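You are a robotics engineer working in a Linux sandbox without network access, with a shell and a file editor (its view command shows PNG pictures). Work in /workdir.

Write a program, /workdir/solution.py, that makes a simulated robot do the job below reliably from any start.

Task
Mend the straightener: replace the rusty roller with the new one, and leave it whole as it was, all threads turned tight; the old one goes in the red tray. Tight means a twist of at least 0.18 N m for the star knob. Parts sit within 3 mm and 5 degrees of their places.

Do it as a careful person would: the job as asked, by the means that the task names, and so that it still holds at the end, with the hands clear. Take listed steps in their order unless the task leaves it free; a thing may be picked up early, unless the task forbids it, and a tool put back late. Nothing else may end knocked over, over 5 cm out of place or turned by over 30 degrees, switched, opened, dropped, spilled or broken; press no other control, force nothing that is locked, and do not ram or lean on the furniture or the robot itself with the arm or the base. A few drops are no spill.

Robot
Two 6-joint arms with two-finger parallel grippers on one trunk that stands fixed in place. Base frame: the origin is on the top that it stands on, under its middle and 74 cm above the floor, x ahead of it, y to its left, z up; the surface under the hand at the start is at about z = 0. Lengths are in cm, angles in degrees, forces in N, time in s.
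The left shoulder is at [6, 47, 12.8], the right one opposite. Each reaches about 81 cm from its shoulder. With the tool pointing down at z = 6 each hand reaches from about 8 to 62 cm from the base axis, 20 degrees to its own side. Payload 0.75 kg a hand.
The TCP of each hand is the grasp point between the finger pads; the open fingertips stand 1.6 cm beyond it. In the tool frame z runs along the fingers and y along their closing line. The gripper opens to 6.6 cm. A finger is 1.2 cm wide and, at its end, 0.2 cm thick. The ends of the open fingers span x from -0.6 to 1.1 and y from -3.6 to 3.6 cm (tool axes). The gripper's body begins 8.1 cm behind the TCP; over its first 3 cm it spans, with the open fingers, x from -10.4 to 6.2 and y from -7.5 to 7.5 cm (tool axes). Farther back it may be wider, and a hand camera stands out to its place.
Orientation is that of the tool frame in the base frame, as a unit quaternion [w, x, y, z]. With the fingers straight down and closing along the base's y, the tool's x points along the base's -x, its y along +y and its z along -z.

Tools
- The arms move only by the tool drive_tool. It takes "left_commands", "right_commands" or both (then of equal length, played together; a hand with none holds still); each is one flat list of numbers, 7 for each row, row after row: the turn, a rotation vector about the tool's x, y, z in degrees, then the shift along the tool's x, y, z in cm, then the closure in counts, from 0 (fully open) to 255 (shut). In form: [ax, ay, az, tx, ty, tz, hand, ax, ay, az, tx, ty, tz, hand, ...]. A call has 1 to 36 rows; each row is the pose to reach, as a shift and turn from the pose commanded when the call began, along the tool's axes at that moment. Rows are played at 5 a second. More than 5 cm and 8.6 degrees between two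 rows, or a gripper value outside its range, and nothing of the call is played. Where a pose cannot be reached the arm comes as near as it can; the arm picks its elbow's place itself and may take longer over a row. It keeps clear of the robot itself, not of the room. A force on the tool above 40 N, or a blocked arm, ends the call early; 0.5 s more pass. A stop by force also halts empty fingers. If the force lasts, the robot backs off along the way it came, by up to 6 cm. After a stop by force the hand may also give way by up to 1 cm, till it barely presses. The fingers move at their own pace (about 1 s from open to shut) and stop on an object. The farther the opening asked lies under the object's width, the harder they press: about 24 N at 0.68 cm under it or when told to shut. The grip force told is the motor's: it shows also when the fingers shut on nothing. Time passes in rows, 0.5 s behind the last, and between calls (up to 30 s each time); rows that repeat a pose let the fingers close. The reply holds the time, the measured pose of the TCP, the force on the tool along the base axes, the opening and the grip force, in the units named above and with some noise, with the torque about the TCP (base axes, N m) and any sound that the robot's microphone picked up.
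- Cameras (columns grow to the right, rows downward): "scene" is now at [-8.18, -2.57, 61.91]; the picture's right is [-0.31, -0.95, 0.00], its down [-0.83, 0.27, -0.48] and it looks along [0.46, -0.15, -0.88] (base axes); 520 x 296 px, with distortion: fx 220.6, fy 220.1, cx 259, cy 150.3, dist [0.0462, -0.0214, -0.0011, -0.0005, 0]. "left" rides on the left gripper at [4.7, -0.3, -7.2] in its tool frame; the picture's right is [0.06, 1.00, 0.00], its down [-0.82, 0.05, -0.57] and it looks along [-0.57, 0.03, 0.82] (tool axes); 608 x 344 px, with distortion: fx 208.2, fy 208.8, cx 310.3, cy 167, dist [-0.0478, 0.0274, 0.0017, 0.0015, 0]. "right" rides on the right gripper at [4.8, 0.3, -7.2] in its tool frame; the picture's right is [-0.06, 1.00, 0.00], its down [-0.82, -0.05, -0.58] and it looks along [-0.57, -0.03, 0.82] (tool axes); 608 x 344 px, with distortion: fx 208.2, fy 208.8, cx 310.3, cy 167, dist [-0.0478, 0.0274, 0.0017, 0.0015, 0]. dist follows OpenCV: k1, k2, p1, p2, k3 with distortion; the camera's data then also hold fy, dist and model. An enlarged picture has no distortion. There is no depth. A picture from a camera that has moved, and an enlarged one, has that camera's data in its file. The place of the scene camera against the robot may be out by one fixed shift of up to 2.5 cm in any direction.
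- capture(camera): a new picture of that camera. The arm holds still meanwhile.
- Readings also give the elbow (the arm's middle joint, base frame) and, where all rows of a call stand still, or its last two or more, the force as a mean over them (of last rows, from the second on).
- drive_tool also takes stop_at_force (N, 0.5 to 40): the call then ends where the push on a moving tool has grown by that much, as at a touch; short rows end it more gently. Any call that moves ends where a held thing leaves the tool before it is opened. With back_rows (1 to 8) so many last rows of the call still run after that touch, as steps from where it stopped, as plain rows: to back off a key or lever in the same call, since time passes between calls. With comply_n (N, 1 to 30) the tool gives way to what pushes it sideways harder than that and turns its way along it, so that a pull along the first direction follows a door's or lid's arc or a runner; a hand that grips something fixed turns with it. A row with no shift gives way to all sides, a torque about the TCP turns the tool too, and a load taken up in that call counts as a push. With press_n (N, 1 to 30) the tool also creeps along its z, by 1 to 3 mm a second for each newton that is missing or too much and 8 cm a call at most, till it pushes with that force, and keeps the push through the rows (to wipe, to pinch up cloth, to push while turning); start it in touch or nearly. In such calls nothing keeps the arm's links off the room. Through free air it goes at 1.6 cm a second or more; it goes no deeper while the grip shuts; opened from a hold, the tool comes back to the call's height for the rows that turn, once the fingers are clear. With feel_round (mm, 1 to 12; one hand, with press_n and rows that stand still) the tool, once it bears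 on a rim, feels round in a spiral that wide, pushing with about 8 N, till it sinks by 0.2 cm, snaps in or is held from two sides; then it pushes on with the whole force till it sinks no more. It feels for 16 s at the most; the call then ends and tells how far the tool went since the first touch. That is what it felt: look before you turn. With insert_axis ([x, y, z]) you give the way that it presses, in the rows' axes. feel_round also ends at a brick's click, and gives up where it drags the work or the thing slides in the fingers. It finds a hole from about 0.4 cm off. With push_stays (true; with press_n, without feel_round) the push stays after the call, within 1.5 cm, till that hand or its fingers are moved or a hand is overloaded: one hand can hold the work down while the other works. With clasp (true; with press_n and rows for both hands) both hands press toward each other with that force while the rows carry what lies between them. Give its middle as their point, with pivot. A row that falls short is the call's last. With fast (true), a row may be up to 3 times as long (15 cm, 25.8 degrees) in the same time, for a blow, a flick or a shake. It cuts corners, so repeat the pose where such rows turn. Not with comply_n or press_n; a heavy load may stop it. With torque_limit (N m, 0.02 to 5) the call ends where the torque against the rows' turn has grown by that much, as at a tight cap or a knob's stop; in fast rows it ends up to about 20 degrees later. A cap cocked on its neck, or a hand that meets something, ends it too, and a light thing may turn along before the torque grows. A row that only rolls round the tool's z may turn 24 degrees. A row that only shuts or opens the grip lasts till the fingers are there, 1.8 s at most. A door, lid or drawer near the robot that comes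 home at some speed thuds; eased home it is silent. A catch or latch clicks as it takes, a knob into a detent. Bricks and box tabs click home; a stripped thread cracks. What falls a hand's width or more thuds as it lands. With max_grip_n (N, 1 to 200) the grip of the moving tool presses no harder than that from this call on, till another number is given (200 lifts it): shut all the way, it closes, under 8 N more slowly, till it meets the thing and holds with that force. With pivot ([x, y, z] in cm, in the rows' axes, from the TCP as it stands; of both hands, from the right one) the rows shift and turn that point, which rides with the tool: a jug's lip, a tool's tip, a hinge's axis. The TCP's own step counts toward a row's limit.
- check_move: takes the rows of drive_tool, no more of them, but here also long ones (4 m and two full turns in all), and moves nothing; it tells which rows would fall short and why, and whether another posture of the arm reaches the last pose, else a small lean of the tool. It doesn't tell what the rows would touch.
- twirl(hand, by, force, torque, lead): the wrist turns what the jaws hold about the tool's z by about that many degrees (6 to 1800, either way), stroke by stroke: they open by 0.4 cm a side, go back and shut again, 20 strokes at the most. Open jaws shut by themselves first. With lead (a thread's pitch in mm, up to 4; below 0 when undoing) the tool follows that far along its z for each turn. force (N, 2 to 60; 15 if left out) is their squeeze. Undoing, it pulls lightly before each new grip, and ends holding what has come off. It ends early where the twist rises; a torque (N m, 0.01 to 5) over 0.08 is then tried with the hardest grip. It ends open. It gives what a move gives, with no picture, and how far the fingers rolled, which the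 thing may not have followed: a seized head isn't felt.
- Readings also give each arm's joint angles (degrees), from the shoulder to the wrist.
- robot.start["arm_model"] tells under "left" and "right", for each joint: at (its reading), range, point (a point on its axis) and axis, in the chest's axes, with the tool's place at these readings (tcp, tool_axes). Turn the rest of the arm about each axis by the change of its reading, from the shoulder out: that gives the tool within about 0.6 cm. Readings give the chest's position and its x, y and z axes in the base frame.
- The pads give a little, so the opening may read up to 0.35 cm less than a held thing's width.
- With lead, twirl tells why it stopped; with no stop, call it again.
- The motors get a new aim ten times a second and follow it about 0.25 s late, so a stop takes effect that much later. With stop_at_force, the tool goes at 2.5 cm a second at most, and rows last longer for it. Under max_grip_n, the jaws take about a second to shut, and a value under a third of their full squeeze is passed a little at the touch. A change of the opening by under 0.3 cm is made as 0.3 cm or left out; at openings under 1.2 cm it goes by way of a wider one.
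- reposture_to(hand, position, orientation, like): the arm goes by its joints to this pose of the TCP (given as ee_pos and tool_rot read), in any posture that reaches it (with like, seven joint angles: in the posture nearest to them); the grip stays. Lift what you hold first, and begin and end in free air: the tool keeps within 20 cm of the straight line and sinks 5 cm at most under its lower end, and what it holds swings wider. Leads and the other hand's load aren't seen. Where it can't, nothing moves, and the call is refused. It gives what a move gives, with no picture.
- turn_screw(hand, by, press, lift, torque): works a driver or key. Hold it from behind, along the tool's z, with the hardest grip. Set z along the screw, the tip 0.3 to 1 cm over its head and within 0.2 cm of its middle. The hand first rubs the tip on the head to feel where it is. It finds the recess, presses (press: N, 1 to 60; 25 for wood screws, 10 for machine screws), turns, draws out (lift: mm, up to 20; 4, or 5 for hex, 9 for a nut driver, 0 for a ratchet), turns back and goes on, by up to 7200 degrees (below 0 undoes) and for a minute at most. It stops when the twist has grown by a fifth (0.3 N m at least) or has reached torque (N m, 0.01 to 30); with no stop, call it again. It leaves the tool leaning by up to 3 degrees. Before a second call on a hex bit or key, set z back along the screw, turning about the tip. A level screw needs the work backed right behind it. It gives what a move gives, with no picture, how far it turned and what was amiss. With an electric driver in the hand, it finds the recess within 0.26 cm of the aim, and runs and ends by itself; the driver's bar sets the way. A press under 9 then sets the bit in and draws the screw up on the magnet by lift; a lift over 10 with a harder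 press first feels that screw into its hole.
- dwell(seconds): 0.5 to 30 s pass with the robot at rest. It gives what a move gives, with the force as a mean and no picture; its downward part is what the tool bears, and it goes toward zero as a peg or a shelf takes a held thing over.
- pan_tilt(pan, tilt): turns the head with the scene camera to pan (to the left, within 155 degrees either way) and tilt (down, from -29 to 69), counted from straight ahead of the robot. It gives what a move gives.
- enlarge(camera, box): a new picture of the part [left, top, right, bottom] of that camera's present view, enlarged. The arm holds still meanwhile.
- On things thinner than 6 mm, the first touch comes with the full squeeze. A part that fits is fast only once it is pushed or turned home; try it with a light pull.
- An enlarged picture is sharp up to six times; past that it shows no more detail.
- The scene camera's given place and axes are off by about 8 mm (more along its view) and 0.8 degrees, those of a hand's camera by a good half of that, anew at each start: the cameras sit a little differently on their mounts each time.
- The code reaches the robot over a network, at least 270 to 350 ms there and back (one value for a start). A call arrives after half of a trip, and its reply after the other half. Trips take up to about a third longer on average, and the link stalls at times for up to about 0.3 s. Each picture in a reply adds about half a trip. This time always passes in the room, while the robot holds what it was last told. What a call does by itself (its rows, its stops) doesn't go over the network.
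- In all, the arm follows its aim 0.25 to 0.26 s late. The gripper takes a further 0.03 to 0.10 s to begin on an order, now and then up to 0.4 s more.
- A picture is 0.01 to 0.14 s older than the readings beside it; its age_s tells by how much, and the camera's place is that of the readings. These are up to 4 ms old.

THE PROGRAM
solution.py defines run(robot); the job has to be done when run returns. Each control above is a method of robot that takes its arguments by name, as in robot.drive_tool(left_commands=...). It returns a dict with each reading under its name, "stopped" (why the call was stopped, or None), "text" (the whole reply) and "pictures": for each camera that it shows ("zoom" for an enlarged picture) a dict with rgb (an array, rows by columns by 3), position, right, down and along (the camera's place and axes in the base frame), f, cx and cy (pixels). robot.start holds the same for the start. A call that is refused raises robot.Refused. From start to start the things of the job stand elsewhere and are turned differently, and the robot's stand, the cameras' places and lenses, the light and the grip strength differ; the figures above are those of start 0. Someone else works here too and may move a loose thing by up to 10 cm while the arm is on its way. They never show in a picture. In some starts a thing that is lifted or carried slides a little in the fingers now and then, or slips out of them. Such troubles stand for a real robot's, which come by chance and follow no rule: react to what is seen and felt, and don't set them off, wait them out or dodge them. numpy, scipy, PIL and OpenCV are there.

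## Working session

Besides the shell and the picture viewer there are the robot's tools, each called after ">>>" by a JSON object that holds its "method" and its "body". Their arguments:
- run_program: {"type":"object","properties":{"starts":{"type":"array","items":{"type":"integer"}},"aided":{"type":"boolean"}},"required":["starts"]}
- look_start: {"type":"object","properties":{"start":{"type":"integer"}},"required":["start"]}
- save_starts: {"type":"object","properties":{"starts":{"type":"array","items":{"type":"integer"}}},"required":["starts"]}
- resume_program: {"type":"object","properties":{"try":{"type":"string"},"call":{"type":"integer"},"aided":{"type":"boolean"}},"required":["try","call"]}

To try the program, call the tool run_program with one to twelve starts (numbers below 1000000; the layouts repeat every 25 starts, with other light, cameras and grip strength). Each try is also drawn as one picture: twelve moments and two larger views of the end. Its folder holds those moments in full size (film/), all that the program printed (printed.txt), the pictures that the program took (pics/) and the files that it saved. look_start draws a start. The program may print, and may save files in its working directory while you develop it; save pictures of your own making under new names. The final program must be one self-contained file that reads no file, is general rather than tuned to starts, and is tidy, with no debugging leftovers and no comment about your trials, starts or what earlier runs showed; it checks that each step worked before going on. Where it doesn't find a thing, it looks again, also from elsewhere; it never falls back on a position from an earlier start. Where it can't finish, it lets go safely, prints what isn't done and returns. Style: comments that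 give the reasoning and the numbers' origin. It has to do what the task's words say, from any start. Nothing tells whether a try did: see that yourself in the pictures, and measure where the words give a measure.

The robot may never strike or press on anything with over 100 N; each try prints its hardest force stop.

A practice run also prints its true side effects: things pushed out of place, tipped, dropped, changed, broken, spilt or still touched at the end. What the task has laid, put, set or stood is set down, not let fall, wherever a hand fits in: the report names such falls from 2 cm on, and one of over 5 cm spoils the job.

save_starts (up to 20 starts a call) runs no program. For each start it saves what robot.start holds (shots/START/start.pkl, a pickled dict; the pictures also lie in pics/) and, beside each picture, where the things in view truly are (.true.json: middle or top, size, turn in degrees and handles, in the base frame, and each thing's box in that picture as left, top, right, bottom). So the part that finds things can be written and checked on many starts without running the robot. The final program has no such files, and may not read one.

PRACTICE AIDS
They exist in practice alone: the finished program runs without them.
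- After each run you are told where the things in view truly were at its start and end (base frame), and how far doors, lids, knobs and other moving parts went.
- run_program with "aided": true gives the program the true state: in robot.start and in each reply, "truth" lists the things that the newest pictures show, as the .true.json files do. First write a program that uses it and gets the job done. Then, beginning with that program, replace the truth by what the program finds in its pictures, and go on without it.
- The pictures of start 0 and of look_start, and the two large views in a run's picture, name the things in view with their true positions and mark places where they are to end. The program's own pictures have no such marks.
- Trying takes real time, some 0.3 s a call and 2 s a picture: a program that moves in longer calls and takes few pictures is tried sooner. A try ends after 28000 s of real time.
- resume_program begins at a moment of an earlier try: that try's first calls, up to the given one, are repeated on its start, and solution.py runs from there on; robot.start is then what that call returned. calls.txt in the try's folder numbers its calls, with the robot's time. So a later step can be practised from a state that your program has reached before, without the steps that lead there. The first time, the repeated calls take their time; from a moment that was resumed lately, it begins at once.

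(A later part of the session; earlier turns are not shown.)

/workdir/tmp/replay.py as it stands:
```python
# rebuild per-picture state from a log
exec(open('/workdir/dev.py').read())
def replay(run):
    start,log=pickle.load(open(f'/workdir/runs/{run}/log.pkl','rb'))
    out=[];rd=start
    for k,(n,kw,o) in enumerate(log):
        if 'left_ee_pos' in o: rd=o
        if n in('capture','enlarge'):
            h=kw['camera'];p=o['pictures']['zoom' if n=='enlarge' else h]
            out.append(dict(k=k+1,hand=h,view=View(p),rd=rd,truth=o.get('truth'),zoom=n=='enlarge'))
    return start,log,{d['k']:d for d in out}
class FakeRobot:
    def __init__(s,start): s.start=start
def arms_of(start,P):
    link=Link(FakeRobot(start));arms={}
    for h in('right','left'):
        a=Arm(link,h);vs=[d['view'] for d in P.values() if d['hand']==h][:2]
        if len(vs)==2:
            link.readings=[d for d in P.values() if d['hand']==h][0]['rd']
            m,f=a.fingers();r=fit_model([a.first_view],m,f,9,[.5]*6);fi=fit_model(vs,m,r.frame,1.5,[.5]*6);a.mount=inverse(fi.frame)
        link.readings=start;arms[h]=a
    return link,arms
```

```bash
cd /workdir && awk '/===== screw on the second/{f=1} f' runs/018_start76/trace.txt | cut -c1-260 | head -120
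```

```text
[537 969s] ===== screw on the second knob
[537 969s] any_grasp right second star knob [ -0.34 -14.02   2.49] lean 0 grip 0
[537 969s] any_grasp right second star knob [ -0.34 -14.02   2.49] lean 0 grip 0
[538 979s] follow right miss[-0.2   0.94  0.48 -0.5   0.02  0.16] [  0.16 -14.05   7.33] h44.5 lean[0.94 0.19] F[ 1.6 -5.  -0.6] M[-0.08  0.03  0.07] w4.82
[539 979s] orient right True turn[0.3  0.72 2.52] shift[-0.29  0.19  0.54]
[540 979s] spot right second star knob True [ -0.32 -14.07   0.32] r[ 0.18  0.73 32.45] rel [-13.69  -4.02   0.32] r[ 0.19  0.73 31.46] true [([0.6, -14.0, 1.1], 32.0, 0)]
[542 984s] settle miss[ 0.41  0.08  0.28 -0.01  0.03  0.03] [ -0.31 -14.1    2.48] h44.7 lean[ 0.08 -0.41] F[-0.1  4.8 -0.2] M[0.07 0.04 0.  ] w4.82
[543 986s] clasp second star knob [ -0.35 -14.21   2.45] h44.8 lean[ 0.03 -0.31] F[-0.3  5.4 -0.1] M[-0.16  0.03  0.05] w3.3
[545 987s] inspect second star knob True held [-0.26  0.03  2.14] axis[ 0.02 -0.83] yaw-167.4 rel [-13.65  -4.01   1.62] r[-0.16  0.59 31.15] true [([0.6, -14.0, 2.4], 32.0, 0)]
[545 987s]   DROP second star knob at [  2.96 -18.59   5.19]
[549 996s] orient right True turn[0.2  1.59 2.71] shift[-0.8   0.47  0.95]
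[549 996s] spot right second star knob False [  2.96 -18.92   0.  ] r[ 0.    0.   83.68] rel [-10.49  -8.93   0.  ] r[ 0.    0.   82.68] true [([0.6, -14.0, 2.4], 32.0, 0)]
[550 999s] follow right miss[-0.1  -0.26  0.01 -0.22  0.14  0.06] [  3.18 -19.06  16.94] h-263.9 lean[-0.26  0.1 ] F[-0.7  0.1 -4.4] M[ 0.07 -0.06 -0.09] w6.6
[551 999s] orient right True turn[2.34 1.22 2.49] shift[-0.39 -0.58  1.09]
[552 999s] spot right second star knob False [  2.96 -18.92   0.  ] r[ 0.    0.   83.68] rel [-10.49  -8.93   0.  ] r[ 0.    0.   82.68] true [([0.6, -14.0, 2.4], 32.0, 0)]
[555 999s] spot_fallen right second star knob True mid [-12.69 -12.81   1.05] lean 180 true [([0.6, -14.0, 2.4], 32.0, 0)]
[555 999s] any_grasp right second star knob [  0.58 -23.26   1.97] lean 45 grip 0
[555 999s] any_grasp right second star knob [  0.58 -23.26   1.97] lean 45 grip 0
[556 1013s] follow right miss[-0.44  0.13  0.1  -0.4  -0.32 -0.17] [  0.98 -22.94   7.13] h60.2 lean[20.25 35.45] F[0.1 2.4 2.8] M[-0.11  0.05  0.1 ] w4.8
[557 1013s] orient right False turn[0.09 0.92 2.45] shift[-0.2   0.01  0.55]
[558 1013s] spot right second star knob False [  0.83 -22.83   2.1 ] r[ -21.75 -178.68   -0.  ] rel [-12.69 -12.81   2.1 ] r[ -23.3  -178.48   -0.  ] true [([0.6, -14.0, 2.4], 32.0, 0)]
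[568 1013s] spot_fallen right second star knob True mid [-12.39 -13.27   1.05] lean 180 true [([0.6, -14.0, 2.4], 32.0, 0)]
[572 1057s] settle miss[ 0.04 -0.02 -0.46  0.02 -0.04  0.06] [  0.87 -23.68   1.9 ] h60.7 lean[19.81 35.31] F[ 0.3  1.2 -2.5] M[-0.05  0.1   0.1 ] w4.8
[573 1058s] clasp second star knob [  0.98 -23.72   1.95] h60.2 lean[20.27 35.27] F[ 2.1 -0.9  1.4] M[-0.08  0.11  0.04] w3.31
[576 1072s]  follow right miss[ 0.17  0.08 -0.81  0.1   0.1   0.  ] [  1.25 -10.67   3.75] h-132.4 lean[24.77 26.93] F[-0.6  0.3  2.5] M[-0.06 -0.02  0.02] w3.31
[577 1074s]     touch True miss[ 0.03  0.17 -0.17 -0.02  0.15  0.17] [  1.37 -10.72   2.28] h-133.0 lean[25.14 26.76] F[-1.3  1.8  2.9] M[-0.08 -0.09 -0.02] w3.31
[578 1075s]     touch True miss[-0.34  0.01 -0.08  0.12 -0.17 -0.01] [  1.23 -10.4    2.16] h-133.1 lean[25.06 27.01] F[ 0.9 -2.5  2.8] M[-0.08 -0.03 -0.01] w3.31
[579 1076s]     touch True miss[-0.69  0.08  0.07  0.08 -0.21 -0.25] [  1.27 -10.36   2.1 ] h-133.3 lean[25.19 27.21] F[-1.6  1.3  6.4] M[ 0.05 -0.14 -0.13] w3.31
[579 1076s]  lower miss[-0.69  0.08  0.07  0.08 -0.21  0.35] [  1.27 -10.36   2.1 ] h-133.3 lean[25.19 27.21] F[-1.6  1.3  6.4] M[ 0.05 -0.14 -0.13] w3.31
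[582 1081s]  release second star knob at [  1.28 -10.54   1.69] r[-94.93  22.95 -44.99]
[582 1081s] set_down lean 40
[583 1081s] orient right True turn[-1.2  -0.47  2.52] shift[-0.04  0.11  0.72]
[583 1081s] spot right second star knob False [  1.28 -10.54   1.69] r[-94.93  22.95 -44.99] rel [-12.03  -0.52   1.69] r[-94.84  23.8  -45.73] true [([2.7, -9.6, 1.8], 135.0, 90)]
[593 1081s] spot_fallen right second star knob True mid [-11.4    0.29   1.69] lean 91 true [([2.7, -9.6, 1.8], 135.0, 90)]
[593 1081s] any_grasp right second star knob [ 2.3  -9.55  2.5 ] lean 16 grip 0
[593 1081s] any_grasp right second star knob [ 2.3  -9.55  2.5 ] lean 16 grip 0
[595 1132s] follow right miss[ 0.11 -0.3   0.3  -0.1  -0.    0.13] [ 2.41 -9.54  7.36] h46.7 lean[-8.37 12.89] F[ 1.  -5.9 -0.7] M[-0.09  0.02  0.1 ] w4.81
[596 1132s] orient right True turn[0.45 0.79 3.47] shift[-0.58  0.54  0.5 ]
[596 1132s] spot right second star knob False [  1.19 -10.49   1.71] r[-11.98  96.64  61.82] rel [-12.12  -0.47   1.71] r[-11.12  96.58  61.08] true [([2.7, -9.6, 1.8], 135.0, 90)]
[597 1132s] spot_fallen right second star knob True mid [-11.58   0.23   1.71] lean 92 true [([2.7, -9.6, 1.8], 135.0, 90)]
[608 1148s] settle miss[-0.1  -0.1  -0.    0.06  0.   -0.13] [ 2.07 -9.61  2.64] h45.7 lean[-8.63 12.5 ] F[ -0.3 -10.4  15.7] M[-0.49 -0.19 -0.03] w4.84
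[609 1150s] clasp second star knob [ 2.46 -9.74  2.43] h45.2 lean[-8.41 11.88] F[ 2.1 -9.1 15. ] M[-0.69 -0.06 -0.01] w3.25
[611 1155s]  follow right miss[-0.18  0.26  0.05  0.12  0.   -0.02] [  2.04 -10.36   3.84] h60.0 lean[21.82 38.08] F[-0.5  2.5  2.8] M[-0.09  0.01  0.04] w3.25
[612 1157s]     touch True miss[ 0.06  0.53 -0.46  0.13  0.12  0.06] [  2.03 -10.48   2.46] h60.5 lean[21.65 38.12] F[-0.2 -0.1  2.1] M[ 0.   -0.08 -0.04] w3.25
[613 1158s]     touch True miss[-0.21  0.3  -0.22  0.18 -0.1  -0.05] [  1.98 -10.26   2.27] h60.2 lean[21.66 38.21] F[ 3.4 -4.2  1.6] M[-0.11  0.03  0.12] w3.25
[614 1160s]     touch True miss[-0.21  0.18 -0.38  0.21 -0.01 -0.01] [  1.95 -10.35   1.93] h60.4 lean[21.48 38.26] F[-1.1  1.7  2. ] M[-0.1   0.04  0.03] w3.25
[615 1161s]     touch True miss[-0.23  0.22 -0.43  0.18  0.02 -0.02] [  1.98 -10.38   1.64] h60.4 lean[21.48 38.3 ] F[ 0.3 -0.1  4. ] M[-0.14  0.05  0.01] w3.25
[616 1162s]     touch True miss[-0.78  0.07  0.    0.18 -0.23 -0.31] [  1.98 -10.13   1.63] h60.0 lean[21.66 38.49] F[ 1.9 -5.4  6.2] M[-0.13  0.07  0.03] w3.25
[616 1162s]  lower miss[-0.78  0.07  0.    0.18 -0.23  0.89] [  1.98 -10.13   1.63] h60.0 lean[21.66 38.49] F[ 1.9 -5.4  6.2] M[-0.13  0.07  0.03] w3.25
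[619 1167s]  release second star knob at [  1.44 -10.28  -0.02] r[-17.23  44.16  74.69]
[619 1167s] set_down lean 50
[620 1167s] orient right False turn[0.45 0.79 3.47] shift[-0.58  0.54  0.5 ]
[620 1167s] spot right second star knob False [  1.44 -10.28  -0.02] r[-17.23  44.16  74.69] rel [-11.86  -0.27  -0.02] r[-16.82  44.22  73.76] true [([3.0, -9.0, 1.3], -162.0, 45)]
[629 1167s] spot_fallen right second star knob False mid [-11.5    0.36   0.74] lean 44 true [([3.0, -9.0, 1.3], -162.0, 45)]
[630 1204s] follow right miss[ 0.17  0.32 -0.6   0.28  0.21  0.07] [  1.16 -10.49  16.93] h72.7 lean[ 4.73 14.  ] F[ 0.6 -6.5 -3.3] M[ 0.12 -0.02 -0.06] w6.6
[631 1204s] orient right True turn[0.23 0.85 2.19] shift[-0.22 -0.28  0.59]
[633 1204s] spot right second star knob False [  1.44 -10.28  -0.02] r[-17.23  44.16  74.69] rel [-11.86  -0.27  -0.02] r[-16.82  44.22  73.76] true [([3.0, -9.0, 1.3], -162.0, 45)]
[637 1204s] spot_fallen right second star knob True mid [-11.12   1.     1.36] lean 46 true [([3.0, -9.0, 1.3], -162.0, 45)]
[637 1204s] any_grasp right second star knob [ 2.42 -8.92  2.35] lean 14 grip 0
[637 1204s] any_grasp right second star knob [ 2.42 -8.92  2.35] lean 14 grip 0
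[638 1228s] follow right miss[ 0.02  0.    0.21  0.04 -0.    0.05] [ 2.37 -8.92  7.3 ] h-121.8 lean[-3.37 13.88] F[-1.2  2.1  3. ] M[-0.08 -0.03 -0.04] w4.8
[639 1228s] orient right False turn[-1.2  -0.47  2.52] shift[-0.04  0.11  0.72]
[640 1228s] spot right second star knob False [ 1.66 -9.56  0.63] r[-4.11 50.16 81.79] rel [-11.64   0.45   0.63] r[-3.67 50.09 80.86] true [([3.0, -9.0, 1.3], -162.0, 45)]
[641 1228s] spot_fallen right second star knob True mid [-11.     1.44   1.37] lean 43 true [([3.0, -9.0, 1.3], -162.0, 45)]
[652 1245s] settle miss[-0.2   0.13  0.03 -0.07  0.01 -0.28] [ 2.57 -8.53  2.64] h-121.6 lean[-1.92 16.11] F[ 1.1 -5.3 13.7] M[-0.36 -0.26 -0.14] w4.82
[653 1246s] clasp second star knob [ 3.04 -8.64  2.5 ] h-122.2 lean[-1.97 15.65] F[ 2.1 -4.  10.4] M[-0.35 -0.21 -0.04] w3.33
[655 1251s]  follow right miss[-0.4   0.25 -0.15  0.06 -0.03 -0.14] [  2.12 -10.5    4.13] h-131.4 lean[24.29 27.97] F[1.  2.7 2. ] M[-0.02  0.09  0.1 ] w3.33
[656 1252s]     touch True miss[0.21 0.22 0.09 0.12 0.1  0.07] [  2.06 -10.63   2.62] h-131.7 lean[24.38 27.41] F[ 0.2 -0.9  2.5] M[-0.09 -0.04 -0.01] w3.33
[657 1254s]     touch True miss[0.27 0.25 0.22 0.1  0.08 0.12] [  2.08 -10.61   2.27] h-131.8 lean[24.47 27.3 ] F[-0.1 -1.3  2.9] M[-0.05 -0.05 -0.03] w3.33
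[658 1255s]     touch True miss[-0.    0.23  0.26  0.11  0.01  0.01] [  2.07 -10.54   2.08] h-131.9 lean[24.48 27.5 ] F[-1.4  0.9  2.3] M[-0.02 -0.05 -0.01] w3.33
[659 1256s]     touch True miss[-0.52  0.15 -0.05  0.14 -0.17 -0.23] [  2.04 -10.36   2.02] h-131.5 lean[24.27 28.02] F[-1.   0.   6.9] M[-0.08 -0.13 -0.02] w3.33
[659 1256s]  lower miss[-0.52  0.15 -0.05  0.14 -0.17  0.67] [  2.04 -10.36   2.02] h-131.5 lean[24.27 28.02] F[-1.   0.   6.9] M[-0.08 -0.13 -0.02] w3.33
[662 1261s]  release second star knob at [  1.69 -10.02  -0.24] r[-2.95 15.21 72.  ]
[662 1261s] set_down lean 40
[663 1261s] orient right True turn[-1.37 -0.65  2.57] shift[-0.04  0.15  0.7 ]
[664 1261s] spot right second star knob True [  1.06 -10.6    0.19] r[ 0.22  0.14 17.45] rel [-12.25  -0.58   0.19] r[ 0.22  0.14 16.46] true [([1.9, -10.4, 1.1], -164.0, 0)]
[664 1261s] any_grasp right second star knob [  1.06 -10.6    2.39] lean 0 grip 0
[664 1261s] any_grasp right second star knob [  1.06 -10.6    2.39] lean 0 grip 0
[666 1286s] follow right miss[ 0.27 -0.23  0.2   0.   -0.08 -0.04] [  1.06 -10.52   7.44] h-45.2 lean[-0.23 -0.27] F[ 0.9 -6.1 -0.5] M[-0.08  0.02  0.06] w4.84
[667 1286s] orient right True turn[-0.14  0.73  2.65] shift[-0.14  0.21  0.53]
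[668 1286s] spot right second star knob True [  0.95 -10.33   0.29] r[-0.03  0.84 16.66] rel [-12.35  -0.31   0.29] r[-0.02  0.84 15.67] true [([1.9, -10.4, 1.1], -164.0, 0)]
[670 1291s] settle miss[ 0.08  0.24 -0.01  0.04 -0.05  0.11] [  0.91 -10.28   2.38] h-45.0 lean[ 0.24 -0.08] F[-0.6  5.1 -1.5] M[-0.07  0.02 -0.03] w4.84
[671 1293s] clasp second star knob [  0.97 -10.42   2.39] h-45.0 lean[ 0.22 -0.44] F[ 0.6  3.4 -0.1] M[ 0.08  0.06 -0.01] w3.41
[673 1294s] inspect second star knob True held [-0.02 -0.01  2.09] axis[-0.67  0.42] yaw58.8 rel [-12.44  -0.38   1.61] r[ 0.42  0.65 75.11] true [([1.7, -10.6, 2.4], -164.0, 0)]
[675 1306s]  follow right miss[-0.11  0.05  0.32 -0.06 -0.04  0.07] [  0.1  -13.97   3.52] h-209.2 lean[-0.75  0.07] F[ 1.8 -5.9  0.3] M[-0.09  0.    0.09] w3.41
[676 1308s]     touch True miss[-0.45  0.13  0.32 -0.02 -0.16 -0.3 ] [  0.06 -13.85   2.59] h-209.2 lean[-0.67  0.41] F[ 1.8 -0.6 16.1] M[-0.14 -0.1  -0.04] w3.41
[676 1308s]  lower miss[-0.45  0.13  0.32 -0.02 -0.16 -0.3 ] [  0.06 -13.85   2.59] h-209.2 lean[-0.67  0.41] F[ 1.8 -0.6 16.1] M[-0.14 -0.1  -0.04] w3.41
[679 1313s]  release second star knob at [  0.02 -13.81   0.5 ] r[  0.45   0.24 -87.86]
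[679 1313s] set_down lean 1
[680 1313s] orient right False turn[-1.37 -0.65  2.57] shift[-0.04  0.15  0.7 ]
[681 1313s] spot right second star knob True [ -0.04 -13.62   0.42] r[ 1.87 -1.03 32.26] rel [-13.4   -3.58   0.42] r[ 1.86 -1.05 31.27] true [([0.7, -14.1, 1.1], 32.0, 0)]
[681 1313s] any_grasp right second star knob [ -0.04 -13.62   2.62] lean 0 grip 0
[681 1313s] any_grasp right second star knob [ -0.04 -13.62   2.62] lean 0 grip 0
[682 1317s] follow right miss[ 0.14  0.44  0.3  -0.04 -0.01  0.  ] [  0.   -13.61   7.62] h-180.3 lean[ 0.43 -0.14] F[ 0.7 -6.7 -0.2] M[ 0.08  0.02 -0.09] w4.8
[683 1317s] orient right False turn[-1.37 -0.65  2.57] shift[-0.04  0.15  0.7 ]
[684 1317s] spot right second star knob True [ -0.05 -13.65   0.43] r[ 1.6  -0.78 32.29] rel [-13.41  -3.61   0.43] r[ 1.6  -0.79 31.3 ] true [([0.7, -14.1, 1.1], 32.0, 0)]
[689 1325s] settle miss[ 0.04 -0.02 -0.17  0.02  0.04 -0.  ] [ -0.07 -13.69   2.64] h-179.8 lean[-0.02 -0.04] F[ 0.4  0.7 -0.6] M[-0.03  0.03  0.  ] w4.8
[690 1327s] clasp second star knob [ -0.09 -13.55   2.66] h-179.8 lean[-0.03  0.31] F[-0.7  4.7 -0.5] M[-0.09  0.02  0.01] w3.41
[692 1329s] inspect second star knob True held [ 0.16 -0.04  2.18] axis[-0.62  1.76] yaw-92.1 rel [-13.33  -3.54   1.93] r[ 0.85 -1.85 91.26] true [([0.7, -13.9, 2.5], 32.0, 0)]
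[694 1347s]  follow right miss[ 0.06  0.11 -0.14  0.03 -0.03 -0.18] [  2.05 -14.08   3.86] h-42.6 lean[1.76 0.82] F[ 0.2 -7.   0.6] M[-0.08  0.02 -0.07] w3.41
[695 1349s]     touch True miss[-0.49 -0.05 -0.    0.03 -0.16 -0.13] [  2.05 -13.95   2.51] h-42.8 lean[1.6  1.36] F[-0.8  1.3  8.6] M[-0.17  0.04  0.08] w3.41
[696 1350s]     touch True miss[-0.49 -0.05 -0.    0.02 -0.2  -0.43] [  2.06 -13.91   2.51] h-42.8 lean[1.6  1.36] F[ 0.7 -3.  17.4] M[-0.37  0.07  0.11] w3.41
[696 1350s]  lower miss[-0.49 -0.05 -0.    0.02 -0.2  -0.13] [  2.06 -13.91   2.51] h-42.8 lean[1.6  1.36] F[ 0.7 -3.  17.4] M[-0.37  0.07  0.11] w3.41
[699 1355s]  release second star knob at [  1.91 -13.73   0.34] r[  -0.01    1.   -131.13]
[699 1355s] set_down lean 2
[700 1355s] orient right True turn[-0.11  0.56  2.75] shift[-0.17  0.13  0.55]
[701 1355s] spot right second star knob True [  1.77 -13.77   0.32] r[ 0.2   0.79 49.01] rel [-11.59  -3.76   0.32] r[ 0.21  0.79 48.01] true [([2.7, -13.9, 1.1], 168.0, 0)]
[701 1355s] any_grasp right second star knob [  1.77 -13.77   2.52] lean 0 grip 0
[701 1355s] any_grasp right second star knob [  1.77 -13.77   2.52] lean 0 grip 0
[702 1361s] follow right miss[-0.04 -0.   -0.   -0.06 -0.07 -0.06] [  1.83 -13.7    7.57] h60.0 lean[-0.    0.04] F[ 0.9 -3.3 -0.7] M[-0.07  0.03 -0.09] w4.8
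[703 1361s] orient right True turn[0.13 1.15 2.57] shift[-0.19  0.13  0.5 ]
[704 1361s] spot right second star knob True [  1.81 -13.87   0.28] r[-0.21  0.65 48.76] rel [-11.56  -3.87   0.28] r[-0.21  0.65 47.77] true [([2.7, -13.9, 1.1], 168.0, 0)]
[714 1375s] settle miss[-0.12 -0.07  0.04 -0.04 -0.03  0.01] [  1.85 -13.84   2.47] h60.0 lean[-0.07  0.12] F[ 1.7 -5.4  0.7] M[-0.06  0.    0.09] w4.8
[715 1377s] clasp second star knob [  1.9  -13.72   2.49] h59.9 lean[0.06 0.34] F[ 1.8 -2.1 -0.5] M[-0.1   0.05  0.05] w3.31
[717 1378s] inspect second star knob True held [0.   0.02 2.17] axis[-0.78 -0.18] yaw-167.8 rel [-11.48  -3.87   1.79] r[-0.25  0.41 46.83] true [([2.6, -13.9, 2.5], 167.0, 0)]
[718 1382s]  follow right miss[-0.35 -0.15 -0.39  0.06 -0.19 -0.07] [ -0.07 -13.84   3.74] h48.2 lean[0.5  0.82] F[ 1.1 -6.8 -0.1] M[ 0.07 -0.03  0.13] w3.31
[719 1383s]     touch True miss[-0.25 -0.1   0.02  0.05 -0.08 -0.13] [ -0.06 -13.95   2.5 ] h47.8 lean[0.55 0.71] F[0.1 2.  9.1] M[-0.16  0.04  0.07] w3.31
[720 1384s]     touch True miss[-0.5  -0.1   0.02  0.05 -0.12 -0.43] [ -0.06 -13.91   2.5 ] h47.8 lean[0.56 0.96] F[ 1.3 -1.3 13.3] M[-0.32  0.07  0.09] w3.31
[720 1384s]  lower miss[-0.5  -0.1   0.02  0.05 -0.12 -0.13] [ -0.06 -13.91   2.5 ] h47.8 lean[0.56 0.96] F[ 1.3 -1.3 13.3] M[-0.32  0.07  0.09] w3.31
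[723 1389s]  release second star knob at [  0.01 -13.85   0.33] r[ 0.43 -0.31 35.71]
```

```bash
cd /workdir && for s in 77 78; do echo == $s; grep -n -B8 -A6 '!!.*force' runs/018_start$s/trace.txt | grep -v 'grown' | cut -c1-300 | head -10 >/dev/null; grep -n '!!' runs/018_start$s/trace.txt | cut -c1-250; done
```

```text
== 77
162:[263 576s]   !! None ['heard: thud']
179:[293 644s]  !! stopped in row 1 (right hand): the force on the tool passed its limit at 40 N (the readings are from after the stop); the commanded pose is now the measured one ['stops so far: 1, the hardest at 40 N', 'stopped in row 1 (right hand
450:[715 1394s]  !! None ['heard: thud', 'stops so far: 1, the hardest at 40 N']
520:[807 1585s]  !! stopped in row 17 (right hand): the torque grew by the amount asked; the commanded pose is now the measured one ['stops so far: 1, the hardest at 40 N', 'stopped in row 17 (right hand): the torque grew by the amount asked; the com
601:[920 1830s]  !! stopped in row 17 (left hand): the torque grew by the amount asked; the commanded pose is now the measured one ['stops so far: 1, the hardest at 40 N', 'stopped in row 17 (left hand): the torque grew by the amount asked; the comma
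== 78
109:[155 292s]  !! stopped in row 6 (right hand): the force on the tool passed its limit at 40 N (the readings are from after the stop); the commanded pose is now the measured one ['stops so far: 1, the hardest at 40 N', 'stopped in row 6 (right hand
358:[500 950s]  !! stopped in row 18 (right hand): the torque grew by the amount asked; the commanded pose is now the measured one ['stops so far: 1, the hardest at 40 N', 'stopped in row 18 (right hand): the torque grew by the amount asked; the comm
376:[523 1000s]  !! None ['heard: thud', 'stops so far: 1, the hardest at 40 N']
464:[645 1298s]  !! stopped in row 18 (left hand): the torque grew by the amount asked; the commanded pose is now the measured one ['stops so far: 1, the hardest at 40 N', 'stopped in row 18 (left hand): the torque grew by the amount asked; the comma
```

```bash
cd /workdir && sed -n 160,184p runs/018_start77/trace.txt | cut -c1-280; echo; sed -n 96,116p runs/018_start78/trace.txt | cut -c1-280; echo; grep -n -B3 -A25 'DROP rusty' runs/018_start79/trace.txt | cut -c1-250; tail -30 runs/018_start79/trace.txt | cut -c1-250
```

```text
[262 572s] inspect first star knob True held [0.07 0.   2.28] axis[-0.31 -0.47] yaw16.1 rel [  1.85 -12.58   9.09] r[ 0.05 -0.64 23.12] true [([15.8, -22.7, 10.1], -157.0, 1)]
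[262 572s]   DROP first star knob at [ 22.51 -21.44   7.  ]
[263 576s]   !! None ['heard: thud']
[266 580s] orient right True turn[-1.31  0.14 -0.79] shift[-0.26 -0.01  0.4 ]
[266 580s] spot right first star knob False [ 23.39 -21.44   0.  ] r[  0.     0.   -17.09] rel [  9.85 -11.36   0.  ] r[  0.     0.   -17.39] true [([21.5, -15.7, 1.1], 172.0, 180)]
[267 587s] follow right miss[-0.22  0.1   0.38 -0.21  0.11 -0.13] [ 23.61 -21.55  17.13] h55.4 lean[0.1  0.22] F[ 0.  -1.6 -3.7] M[ 0.07 -0.01  0.1 ] w6.59
[268 587s] orient right True turn[-1.18  0.5  -0.82] shift[-0.29  0.16  0.32]
[268 587s] spot right first star knob False [ 23.39 -21.44   0.  ] r[  0.     0.   -17.09] rel [  9.85 -11.36   0.  ] r[  0.     0.   -17.39] true [([21.5, -15.7, 1.1], 172.0, 180)]
[276 587s] spot_fallen right first star knob False mid [  9.85 -11.36   1.05] lean 0 true [([21.5, -15.7, 1.1], 172.0, 180)]
[277 615s] follow right miss[-0.01 -0.03 -0.02  0.06 -0.04  0.24] [ 23.33 -21.4   16.76] h-219.2 lean[-0.03  0.01] F[0.7 0.9 1.4] M[-0.02 -0.05 -0.08] w6.59
[278 615s] orient right True turn[-1.61  0.27 -0.73] shift[-0.4   0.29  0.21]
[278 615s] spot right first star knob False [ 23.39 -21.44   0.  ] r[  0.     0.   -17.09] rel [  9.85 -11.36   0.  ] r[  0.     0.   -17.39] true [([21.5, -15.7, 1.1], 172.0, 180)]
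[281 615s] spot_fallen right first star knob True mid [ 7.52 -5.52  1.05] lean 180 true [([21.5, -15.7, 1.1], 172.0, 180)]
[281 615s] any_grasp right first star knob [ 21.33 -15.79   2.04] lean 30 grip 0
[281 615s] any_grasp right first star knob [ 21.33 -15.79   2.04] lean 30 grip 0
[282 630s] follow right miss[-0.02  0.39 -0.27 -0.15 -0.09 -0.07] [ 21.48 -15.69   7.11] h-209.7 lean[-24.55  14.22] F[-3.9 -3.5  0. ] M[-0.02 -0.09 -0.08] w4.81
[283 630s] orient right False turn[-1.31  0.14 -0.79] shift[-0.26 -0.01  0.4 ]
[283 630s] spot right first star knob False [ 21.03 -15.61   2.1 ] r[ 13.   179.53   0.  ] rel [ 7.52 -5.52  2.1 ] r[ 13.48 179.49   0.  ] true [([21.5, -15.7, 1.1], 172.0, 180)]
[284 630s] spot_fallen right first star knob True mid [ 7.75 -5.51  1.05] lean 180 true [([21.5, -15.7, 1.1], 172.0, 180)]
[293 644s]  !! stopped in row 1 (right hand): the force on the tool passed its limit at 40 N (the readings are from after the stop); the commanded pose is now the measured one ['stops so far: 1, the hardest at 40 N', 'stopped in row 1 (right hand): the force on the tool passed it
[296 648s] orient right True turn[-1.58  0.61 -0.48] shift[-0.57  0.31  0.23]
[297 648s] spot right first star knob False [ 21.26 -15.6    2.1 ] r[ 13.64 179.48   0.  ] rel [ 7.75 -5.51  2.1 ] r[ 14.11 179.45   0.  ] true [([21.5, -15.7, 1.1], 172.0, 180)]
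[298 648s] spot_fallen right first star knob True mid [ 7.59 -5.72  1.05] lean 180 true [([21.5, -15.7, 1.1], 172.0, 180)]
[298 648s] any_grasp right first star knob [ 21.4  -15.99   2.04] lean 30 grip 0
[298 648s] any_grasp right first star knob [ 21.4  -15.99   2.04] lean 30 grip 0

[134 259s]    touch True miss[-0.36  0.38 -0.72 -0.05  0.1   0.01] [ 15.86 -22.28   9.75] h-141.7 lean[0.17 0.74] F[-1.  -0.1 -4.3] M[ 0.09  0.03 -0.06] w3.3
[134 259s] comes_off True [ 15.86 -22.28   9.75] h-141.7 lean[0.17 0.74] F[-1.  -0.1 -4.3] M[ 0.09  0.03 -0.06] w3.3
[136 261s] inspect first star knob True held [0.19 0.01 2.17] axis[-0.91 -0.51] yaw16.5 rel [  1.94 -12.5    9.11] r[ 0.94 -1.67 22.23] true [([15.9, -22.7, 10.2], -158.0, 2)]
[136 261s]   DROP first star knob at [ 19.35 -21.34  12.7 ]
[140 268s] orient right True turn[ 0.43 -0.63 -2.15] shift[0.35 0.42 0.07]
[144 268s] spot right first star knob True [ 15.92 -22.38   6.79] r[-0.16  0.32 22.79] rel [  1.87 -12.62   6.79] r[-0.16  0.32 23.01] true [([15.9, -22.5, 7.8], -157.0, 0)]
[145 278s] follow right miss[-0.01  0.11  0.25 -0.05  0.14  0.01] [ 15.98 -22.52  13.98] h74.7 lean[0.11 0.01] F[2.4 4.2 0.2] M[-0.06  0.07  0.05] w4.79
[146 278s] orient right True turn[ 0.87 -0.56 -2.14] shift[ 0.5   0.45 -0.03]
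[147 278s] spot right first star knob True [ 15.97 -22.21   6.81] r[-0.02  0.24 22.91] rel [  1.91 -12.45   6.81] r[-0.02  0.24 23.12] true [([15.9, -22.5, 7.8], -157.0, 0)]
[149 283s] settle miss[ 0.03 -0.05 -0.11  0.03  0.    0.07] [ 15.93 -22.22   8.94] h75.1 lean[-0.05 -0.03] F[1.  0.6 3.1] M[-0.06  0.02 -0.02] w4.79
[151 286s] roll -157 False [ 16.01 -22.25   8.79] h-81.7 lean[ 0.23 -0.47] F[1.8 2.6 1.6] M[-0.09  0.02  0.11] w4.51
[153 288s] settle miss[-0.49  0.01  0.86 -0.05 -0.04 -0.14] [ 16.01 -22.23   9.14] h-82.8 lean[0.02 0.49] F[-0.9 -0.2  2.5] M[-0.09  0.02 -0.06] w4.51
[154 290s] clasp first star knob [ 15.96 -22.2    9.09] h-82.8 lean[-0.15  0.48] F[-1.3  0.7  0.2] M[ 0.21 -0.06 -0.05] w3.3
[155 292s]  !! stopped in row 6 (right hand): the force on the tool passed its limit at 40 N (the readings are from after the stop); the commanded pose is now the measured one ['stops so far: 1, the hardest at 40 N', 'stopped in row 6 (right hand): the force on the tool passed it
[155 292s] roll 300 True [ 13.52 -22.02   8.99] h-2.1 lean[-3.3   0.23] F[-2.2 -0.6 -0.5] M[-0.1  -0.01  0.12] w0.0
[156 293s]    touch True miss[ 0.15  0.34  0.69 -0.15 -0.08  0.08] [ 13.67 -21.94   9.66] h-2.8 lean[-2.96  0.12] F[-1.   1.5 -4.5] M[0.11 0.02 0.03] w0.0
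[156 293s] comes_off True [ 13.67 -21.94   9.66] h-2.8 lean[-2.96  0.12] F[-1.   1.5 -4.5] M[0.11 0.02 0.03] w0.0
[160 298s] orient right True turn[ 0.7  -0.73 -2.15] shift[ 0.48  0.32 -0.  ]
[161 298s] spot right first star knob True [ 15.99 -22.26   6.76] r[-0.09  0.19 -6.47] rel [  1.93 -12.49   6.76] r[-0.09  0.19 -6.25] true [([15.9, -22.5, 7.8], 174.0, 0)]
[162 304s] follow right miss[-0.2   0.07  0.37 -0.13  0.04  0.08] [ 16.12 -22.29  13.88] h74.6 lean[0.07 0.2 ] F[1.4 3.7 0.5] M[-0.02  0.07 -0.07] w4.79
[163 304s] orient right True turn[ 0.82 -0.57 -2.28] shift[ 0.51  0.46 -0.03]

162-[241 469s] settle miss[ 0.28 -0.14 -0.02  0.03  0.07 -0.07] [ 11.9  -10.34   4.46] h-90.0 lean[ -0.13 -10.22] F[-0.8  3.4 -1.7] M[0.03 0.07 0.08] w5.41
163-[242 471s] clasp rusty roller [ 11.89 -10.45   4.48] h-90.3 lean[ -0.   -10.54] F[-0.6 -0.3 -0.6] M[-0.1  -0.09 -0.05] w3.95
164-[244 474s] inspect rusty roller True held [0.65 0.01 1.95] axis[-9.87 -0.17] yaw89.8 rel [-1.95  0.18  6.6 ] r[ 0.95 -0.07 -0.42] true [([12.1, -9.8, 7.5], -90.0, 1)]
165:[244 474s]  DROP rusty roller at [13.97 -4.17 11.65]
166-[248 483s] orient left True turn[0.14 0.7  0.57] shift[-0.08  0.05 -0.13]
167-[248 483s] spot left rusty roller False [14.2   0.11  0.  ] r[ 0.    0.   28.06] rel [ 0.4  10.21  0.  ] r[ 0.    0.   27.87] true [([10.2, -5.7, 4.2], 84.0, 129)]
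168-[249 487s] follow left miss[ 0.06 -0.49 -0.29 -0.31 -0.09 -0.31] [14.52  0.2  17.31] h-79.8 lean[-0.49 -0.07] F[-1.9  9.2 -2.9] M[-0.08  0.01  0.07] w6.6
169-[250 487s] orient left True turn[0.1  0.78 0.53] shift[-0.04  0.08 -0.12]
170-[250 487s] spot left rusty roller False [14.2   0.11  0.  ] r[ 0.    0.   28.06] rel [ 0.4  10.21  0.  ] r[ 0.    0.   27.87] true [([10.2, -5.7, 4.2], 84.0, 129)]
171-[253 487s] spot_fallen left rusty roller True mid [-3.81  4.36  4.23] lean 51 true [([10.2, -5.7, 4.2], 84.0, 129)]
172-[253 487s] any_grasp right rusty roller [10.02 -5.48  5.01] lean 15 grip 0
173-[253 487s] any_grasp right rusty roller [10.02 -5.48  5.01] lean 15 grip 0
174-[254 507s] follow left miss[ 1.54 -1.22  0.17  0.32  0.08  0.65] [33.67 46.92 21.35] h-0.2 lean[-1.23 -1.54] F[ 5.8 -0.9  2.1] M[-0.01  0.08  0.06] w6.6
175-[255 516s] follow right miss[ 1.23  0.64  0.02 -0.03  0.49  1.14] [10.04 -5.97  8.87] h53.0 lean[  4.05 -15.94] F[-0.6 -8.4  0.2] M[0.11 0.01 0.09] w5.37
176-[256 516s] orient right True turn[-1.89 -2.75  4.23] shift[ 1.   0.7 -0. ]
177-[256 516s] spot right rusty roller False [10.58 -5.22  3.6 ] r[  60.24   26.5  -129.29] rel [-3.24  4.89  3.6 ] r[  60.32   26.42 -129.45] true [([10.2, -5.7, 4.2], 84.0, 129)]
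178-[257 516s] spot_fallen right rusty roller True mid [-3.8   4.27  4.22] lean 52 true [([10.2, -5.7, 4.2], 84.0, 129)]
179-[267 530s] settle miss[ 0.05  0.02 -0.02 -0.01 -0.01  0.02] [10.03 -5.56  4.99] h52.8 lean[  3.88 -14.39] F[ 0.8 -0.8  2.6] M[ 0.05 -0.03  0.11] w5.37
180-[268 532s] clasp rusty roller [10.03 -5.57  4.98] h52.7 lean[  4.01 -14.43] F[0.8 2.9 4.3] M[-0.04  0.04 -0.07] w3.83
181-[270 549s]  follow right miss[-0.95  0.29 -0.21 -0.27 -0.19 -0.26] [ -2.32 -13.75   3.95] h-184.1 lean[36.95 -1.76] F[ 4.4 -6.1 -0.1] M[-0.06  0.01  0.13] w3.83
182-[271 551s]     touch True miss[-1.16  0.04  0.32  0.02 -0.32  0.05] [ -2.61 -13.63   2.34] h-184.6 lean[36.73 -1.94] F[ 1.9 -0.7  2.7] M[-0.1   0.03  0.05] w3.83
183-[272 552s]     touch True miss[-0.93  0.52  0.05 -0.02 -0.25 -0.24] [ -2.57 -13.7    2.33] h-184.4 lean[37.11 -1.94] F[-0.9  3.   7.5] M[ 0.08 -0.12  0.03] w3.83
184-[272 552s]  lower miss[-0.93  0.52  0.05 -0.02 -0.25  0.06] [ -2.57 -13.7    2.33] h-184.4 lean[37.11 -1.94] F[-0.9  3.   7.5] M[ 0.08 -0.12  0.03] w3.83
185-[275 557s]  release rusty roller at [ -2.3  -13.67   0.85] r[ -5.24  19.35 -45.88]
186-[275 557s] set_down lean 40
187-[276 557s] orient right False turn[-2.41 -2.33  4.92] shift[1.15 0.83 0.28]
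188-[277 557s] spot right rusty roller True [ -2.29 -13.55  -0.04] r[ 0.85 -1.49  0.  ] rel [-16.13  -3.4   -0.04] r[ 0.85 -1.49 -0.19] true [([-2.8, -13.0, 1.0], -170.0, 180)]
189-[279 575s] follow right miss[-0.12  0.17  0.64 -0.06  0.18 -0.09] [ 34.05 -47.18  22.09] h-0.6 lean[0.17 0.12] F[-0.3  1.3 -2.7] M[-0.04  0.01  0.11] w5.43
190-[281 599s] follow left miss[-0.52  0.46 -0.25 -0.33 -0.04  0.32] [ -1.99 -13.54   6.65] h-134.8 lean[-13.37 -13.43] F[ 2.1 12.9 -1.2] M[-0.1   0.07 -0.04] w5.4
[294 614s] Traceback (most recent call last):
  File "solution.py", line 2004, in run
    P('=====',name);job.attempt(f)
                    ~~~~~~~~~~~^^^
  File "solution.py", line 1880, in attempt
    return step()
  File "solution.py", line 1866, in discard_rusty
    self.bring(self.hands.nearest(bench.rusty.place, bench.tray.place), bench.rusty, self.hands.put_in_tray, bench.in_tray)
    ~~~~~~~~~~^^^^^^^^^^^^^^^^^^^^^^^^^^^^^^^^^^^^^^^^^^^^^^^^^^^^^^^^^^^^^^^^^^^^^^^^^^^^^^^^^^^^^^^^^^^^^^^^^^^^^^^^^^^^^
  File "solution.py", line 1833, in bring
    put(arm)
    ~~~^^^^^
  File "solution.py", line 1627, in put_in_tray
    self.travel(arm, raised(goal, 15))  # from lower down the near wall is out of the picture
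    ~~~~~~~~~~~^^^^^^^^^^^^^^^^^^^^^^^
  File "solution.py", line 1411, in travel
    self.follow(arm, goal, opening)
    ~~~~~~~~~~~^^^^^^^^^^^^^^^^^^^^
  File "solution.py", line 1988, in _fol
    try: return _follow(self,arm,*a,**k)
                ~~~~~~~^^^^^^^^^^^^^^^^^
  File "solution.py", line 1936, in g
    try: r=f(self,*a,**k)
           ~^^^^^^^^^^^^^
  File "solution.py", line 1416, in follow
    route = self.bench.route(arm, goal, max(opening or 0, arm.reading("grip_width")))
  File "solution.py", line 1175, in route
    raise Trouble(f"there is no way through for the {arm.name} hand")
<run_path>.Trouble: there is no way through for the left hand
```

```bash
cd /workdir && grep -n 'second star knob\|=====' runs/018_start76/trace.txt | cut -c1-220 | head -30; cat tmp/dry.py; cat tmp/v1.py
```

```text
1:[0 0s] ===== find the things
5:[5 8s] ===== take off the second knob
12:[13 21s] spot right second star knob True [15.41  2.77  5.82] r[-0.18 -0.19 31.13] rel [ 2.33 12.54  5.82] r[-0.18 -0.19 30.14] true [([15.9, 2.5, 7.1], -90.0, 0)]
16:[25 39s] clasp second star knob [15.44  2.85  8.33] h-70.6 lean[0.37 0.43] F[ 2.3  2.8 -0.2] M[-0.04 -0.16  0.04] w3.31
20:[33 53s] clasp second star knob [15.51  2.59  8.25] h-70.8 lean[0.43 0.11] F[ 1.4 -1.4 -6.1] M[0.27 0.2  0.06] w3.41
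24:[38 64s] clasp second star knob [15.52  2.59  8.59] h-71.2 lean[-0.07  0.18] F[ 0.  -1.6  1.5] M[ 0.23 -0.16  0.12] w3.34
28:[44 77s] clasp second star knob [15.45  2.78  8.67] h-70.6 lean[0.37 0.43] F[ 1.2 -0.3 -0.3] M[ 0.06 -0.11  0.02] w3.3
32:[50 89s] clasp second star knob [15.49  2.72  8.65] h-71.0 lean[0.02 0.53] F[ 0.7 -4.2 -0.1] M[ 0.02 -0.04  0.09] w3.33
36:[55 101s] clasp second star knob [15.46  2.73  8.74] h-70.5 lean[0.3  0.33] F[2.8 4.9 0.5] M[0.01 0.   0.07] w3.39
43:[65 118s] clasp second star knob [15.47  2.75  8.85] h-70.9 lean[0.27 0.08] F[ 1.9  1.1 -3.5] M[ 0.19 -0.1   0.02] w3.3
49:[71 131s] clasp second star knob [15.55  2.52  8.92] h-70.0 lean[-0.06 -0.4 ] F[ 2.9 -0.4 -0.3] M[ 0.2  -0.06  0.08] w3.35
55:[79 146s] clasp second star knob [15.49  2.74  8.99] h-70.7 lean[0.08 0.21] F[ 1.3  1.2 -3.2] M[ 0.09 -0.23  0.05] w3.31
60:[84 154s] inspect second star knob True held [0.22 0.   2.54] axis[-1.03 -0.08] yaw15.9 rel [ 2.2  12.14  8.81] r[-0.45 -0.46 31.89] true [([15.8, 2.0, 10.1], -148.0, 1)]
67:[93 179s]  release second star knob at [ -0.01 -13.73  -0.21] r[   0.42    0.88 -147.96]
70:[95 179s] spot right second star knob True [ -0.34 -14.02   0.29] r[ 0.11  0.74 32.41] rel [-13.71  -3.98   0.29] r[ 0.11  0.73 31.41] true [([0.6, -14.0, 1.1], 32.0, 0)]
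71:[95 179s] ===== take off the first knob
132:[182 340s] ===== take off the bridge plate
158:[215 450s] ===== find the rusty roller
161:[217 456s] ===== take off its collar
175:[241 489s] ===== put the rusty roller in the red tray
197:[273 551s] ===== put on the new roller
255:[390 697s] ===== put back the collar
283:[424 746s] ===== put back the bridge plate
301:[453 795s] ===== screw on the first knob
360:[537 969s] ===== screw on the second knob
361:[537 969s] any_grasp right second star knob [ -0.34 -14.02   2.49] lean 0 grip 0
362:[537 969s] any_grasp right second star knob [ -0.34 -14.02   2.49] lean 0 grip 0
365:[540 979s] spot right second star knob True [ -0.32 -14.07   0.32] r[ 0.18  0.73 32.45] rel [-13.69  -4.02   0.32] r[ 0.19  0.73 31.46] true [([0.6, -14.0, 1.1], 32.0, 0)]
367:[543 986s] clasp second star knob [ -0.35 -14.21   2.45] h44.8 lean[ 0.03 -0.31] F[-0.3  5.4 -0.1] M[-0.16  0.03  0.05] w3.3
368:[545 987s] inspect second star knob True held [-0.26  0.03  2.14] axis[ 0.02 -0.83] yaw-167.4 rel [-13.65  -4.01   1.62] r[-0.16  0.59 31.15] true [([0.6, -14.0, 2.4], 32.0, 0)]
exec(open('/workdir/dev.py').read())
import time,copy
class Kin:
    def __init__(s,n):
        s.start=shot(n);s.r={k:v for k,v in s.start.items() if k!='pictures'};s.ch={h:Chain(s.start,h) for h in('left','right')}
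        s.T={h:rd_tool(s.start,h) for h in s.ch};s.q={h:s.ch[h].home.copy() for h in s.ch};s.t=0;s.job=None;s.minroom=(9,None);s.block=False
    def drive_tool(s,**k):
        h='left' if 'left_commands' in k else 'right';rows=np.array(k[h+'_commands']).reshape(-1,7);assert len(rows)<=36
        prev=np.eye(4);T0=s.T[h];arm=[a for a in s.job.arms if a.name==h][0]
        for r in rows:
            P=pose(r[3:6],rot(r[:3]));d=inverse(prev)@P;rv=rot_vector(d[:3,:3])
            assert length(d[:3,3])<=5 and (length(rv)<=8.6 or (length(rv[:2])<.01 and length(rv)<=24)),(d,rv);prev=P
            s.T[h]=T0@P;s.q[h]=s.ch[h].solve(s.T[h],s.q[h]);e=length(s.ch[h].forward(s.q[h])[0][:3,3]-s.T[h][:3,3])
            if e>.1 or (s.q[h]<s.ch[h].limits[:,0]).any() or (s.q[h]>s.ch[h].limits[:,1]).any(): print('   OUT OF REACH',h,s.T[h][:3,3],s.q[h])
            b=s.job.bench
            if b.straightener is not None:
                rm=b.distance(carry(s.T[h],HAND_BODY))
                if rm<s.minroom[0]: s.minroom=(round(rm,2),s.step,s.T[h][:3,3].round(1))
        s.t+=len(rows)*.2+.9;q=Rotation.from_matrix(s.T[h][:3,:3]).as_quat()
        s.r=dict(s.r,stopped=None);s.r[h+'_ee_pos']=s.T[h][:3,3];s.r[h+'_tool_rot']=[q[3],*q[:3]];s.r[h+'_joint angles']=np.insert(s.q[h],2,0)
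        w=6.6*(1-rows[-1,6]/255);s.r[h+'_grip_width']=w if w>.1 else s.cur.grip.width
        return s.r
Arm.PLAY=np.zeros(6)+1e-6
def dry(n,move=None):
    R=Kin(n);job=Job(R);R.job=job;b=job.bench;t=truth(n)
    if 'leaflet' not in t: t['leaflet']=dict(centre={14:(44,-7.5),15:(41,1.2),16:(37.3,-2.5)}[n],yaw={14:-5,15:-11,16:-2}[n])
    def look_around():
        b.straightener=pose((14,t['bridge plate']['centre'][1],0))
        for p in(b.plate,*b.knobs):p.place=b.seat(p)
        b.leaflet.place=pose((*t['leaflet']['centre'][:2],0),rot_z(wrap(t['leaflet']['yaw'],90)));b.tray.place=pose((*t['red tray']['top'][:2],0));b.spare.place=pose((*t['new roller']['centre'][:2],0))
    job.look_around=look_around;job.hands.survey=lambda *a:None
    for a in job.arms: a.look=lambda:None;a.calibrate=lambda:True
    job.sight.orient=lambda *a,**k:True;job.sight.inspect=lambda *a,**k:True
    def spot(eye,thing,*a,**k):
        if isinstance(thing,Part) and thing.place[2,3]<0: thing.place=pose((*thing.place[:2,3],0),thing.place[:3,:3])
        if isinstance(thing,Part) and thing.seat is not None and b.seated(thing,1.): thing.place=b.seat(thing)
        return True
    job.sight.spot=spot
    def fr(*a):
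        b.open_axle=AXLES[0]
        for part,height in((b.rusty,ROLLER_SEAT),(b.spare,ROLLER_SEAT),(b.collar,COLLAR_SEAT)): part.belongs(AXLES[0],height,AXLE_TOP)
        b.rusty.place,b.collar.place=b.seat(b.rusty),b.seat(b.collar);return True
    job.sight.find_rusty=fr
    H=job.hands;cl=H.clasp;notes=[]
    def clasp(arm,part):
        R.cur=part;cl(arm,part);T=arm.tool()
        if part not in b.knobs or not b.seated(part,1): notes.append(f'{part.name[:5]}@{part.place[:2,3].round()} h{wrap(heading_of(T)):.0f} s{180-lean(T):.0f}')
    H.clasp=clasp;H.lower=lambda arm,goal,beyond: arm.move(goal,stride=.6)
    st={'n':0}
    def co(arm): return arm.load is None
    job.threads.comes_off=co
    def rd(arm,knob,lo,hi): notes.append(f'sweep{hi-lo:.0f}');arm.grip(4.5);job.threads.tight.add(knob);knob.place=b.seat(knob);arm.move(raised(arm.tool(),5))
    job.threads.run_down=rd
    t0=time.time()
    for name,f in job.steps():
        R.step=name;f()
    print(n,f'{R.t:.0f}s cpu{time.time()-t0:.0f}',R.minroom,'|',' '.join(notes))
if __name__=='__main__':
    for n in map(int,sys.argv[1:]): dry(n)
exec(open('/workdir/tmp/replay.py').read())
ims=[]
for a in sys.argv[1:]:
    run,ks=a.split(':');start,log,P=replay(run)
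    for k in ks.split(','):
        im=cv2.resize(P[int(k)]['view'].rgb,(608,344));cv2.putText(im,f'{run[-2:]} {k}',(5,20),0,.6,(255,0,255),2);ims.append(im)
save('tmp/o.png',tile(ims,3))
```

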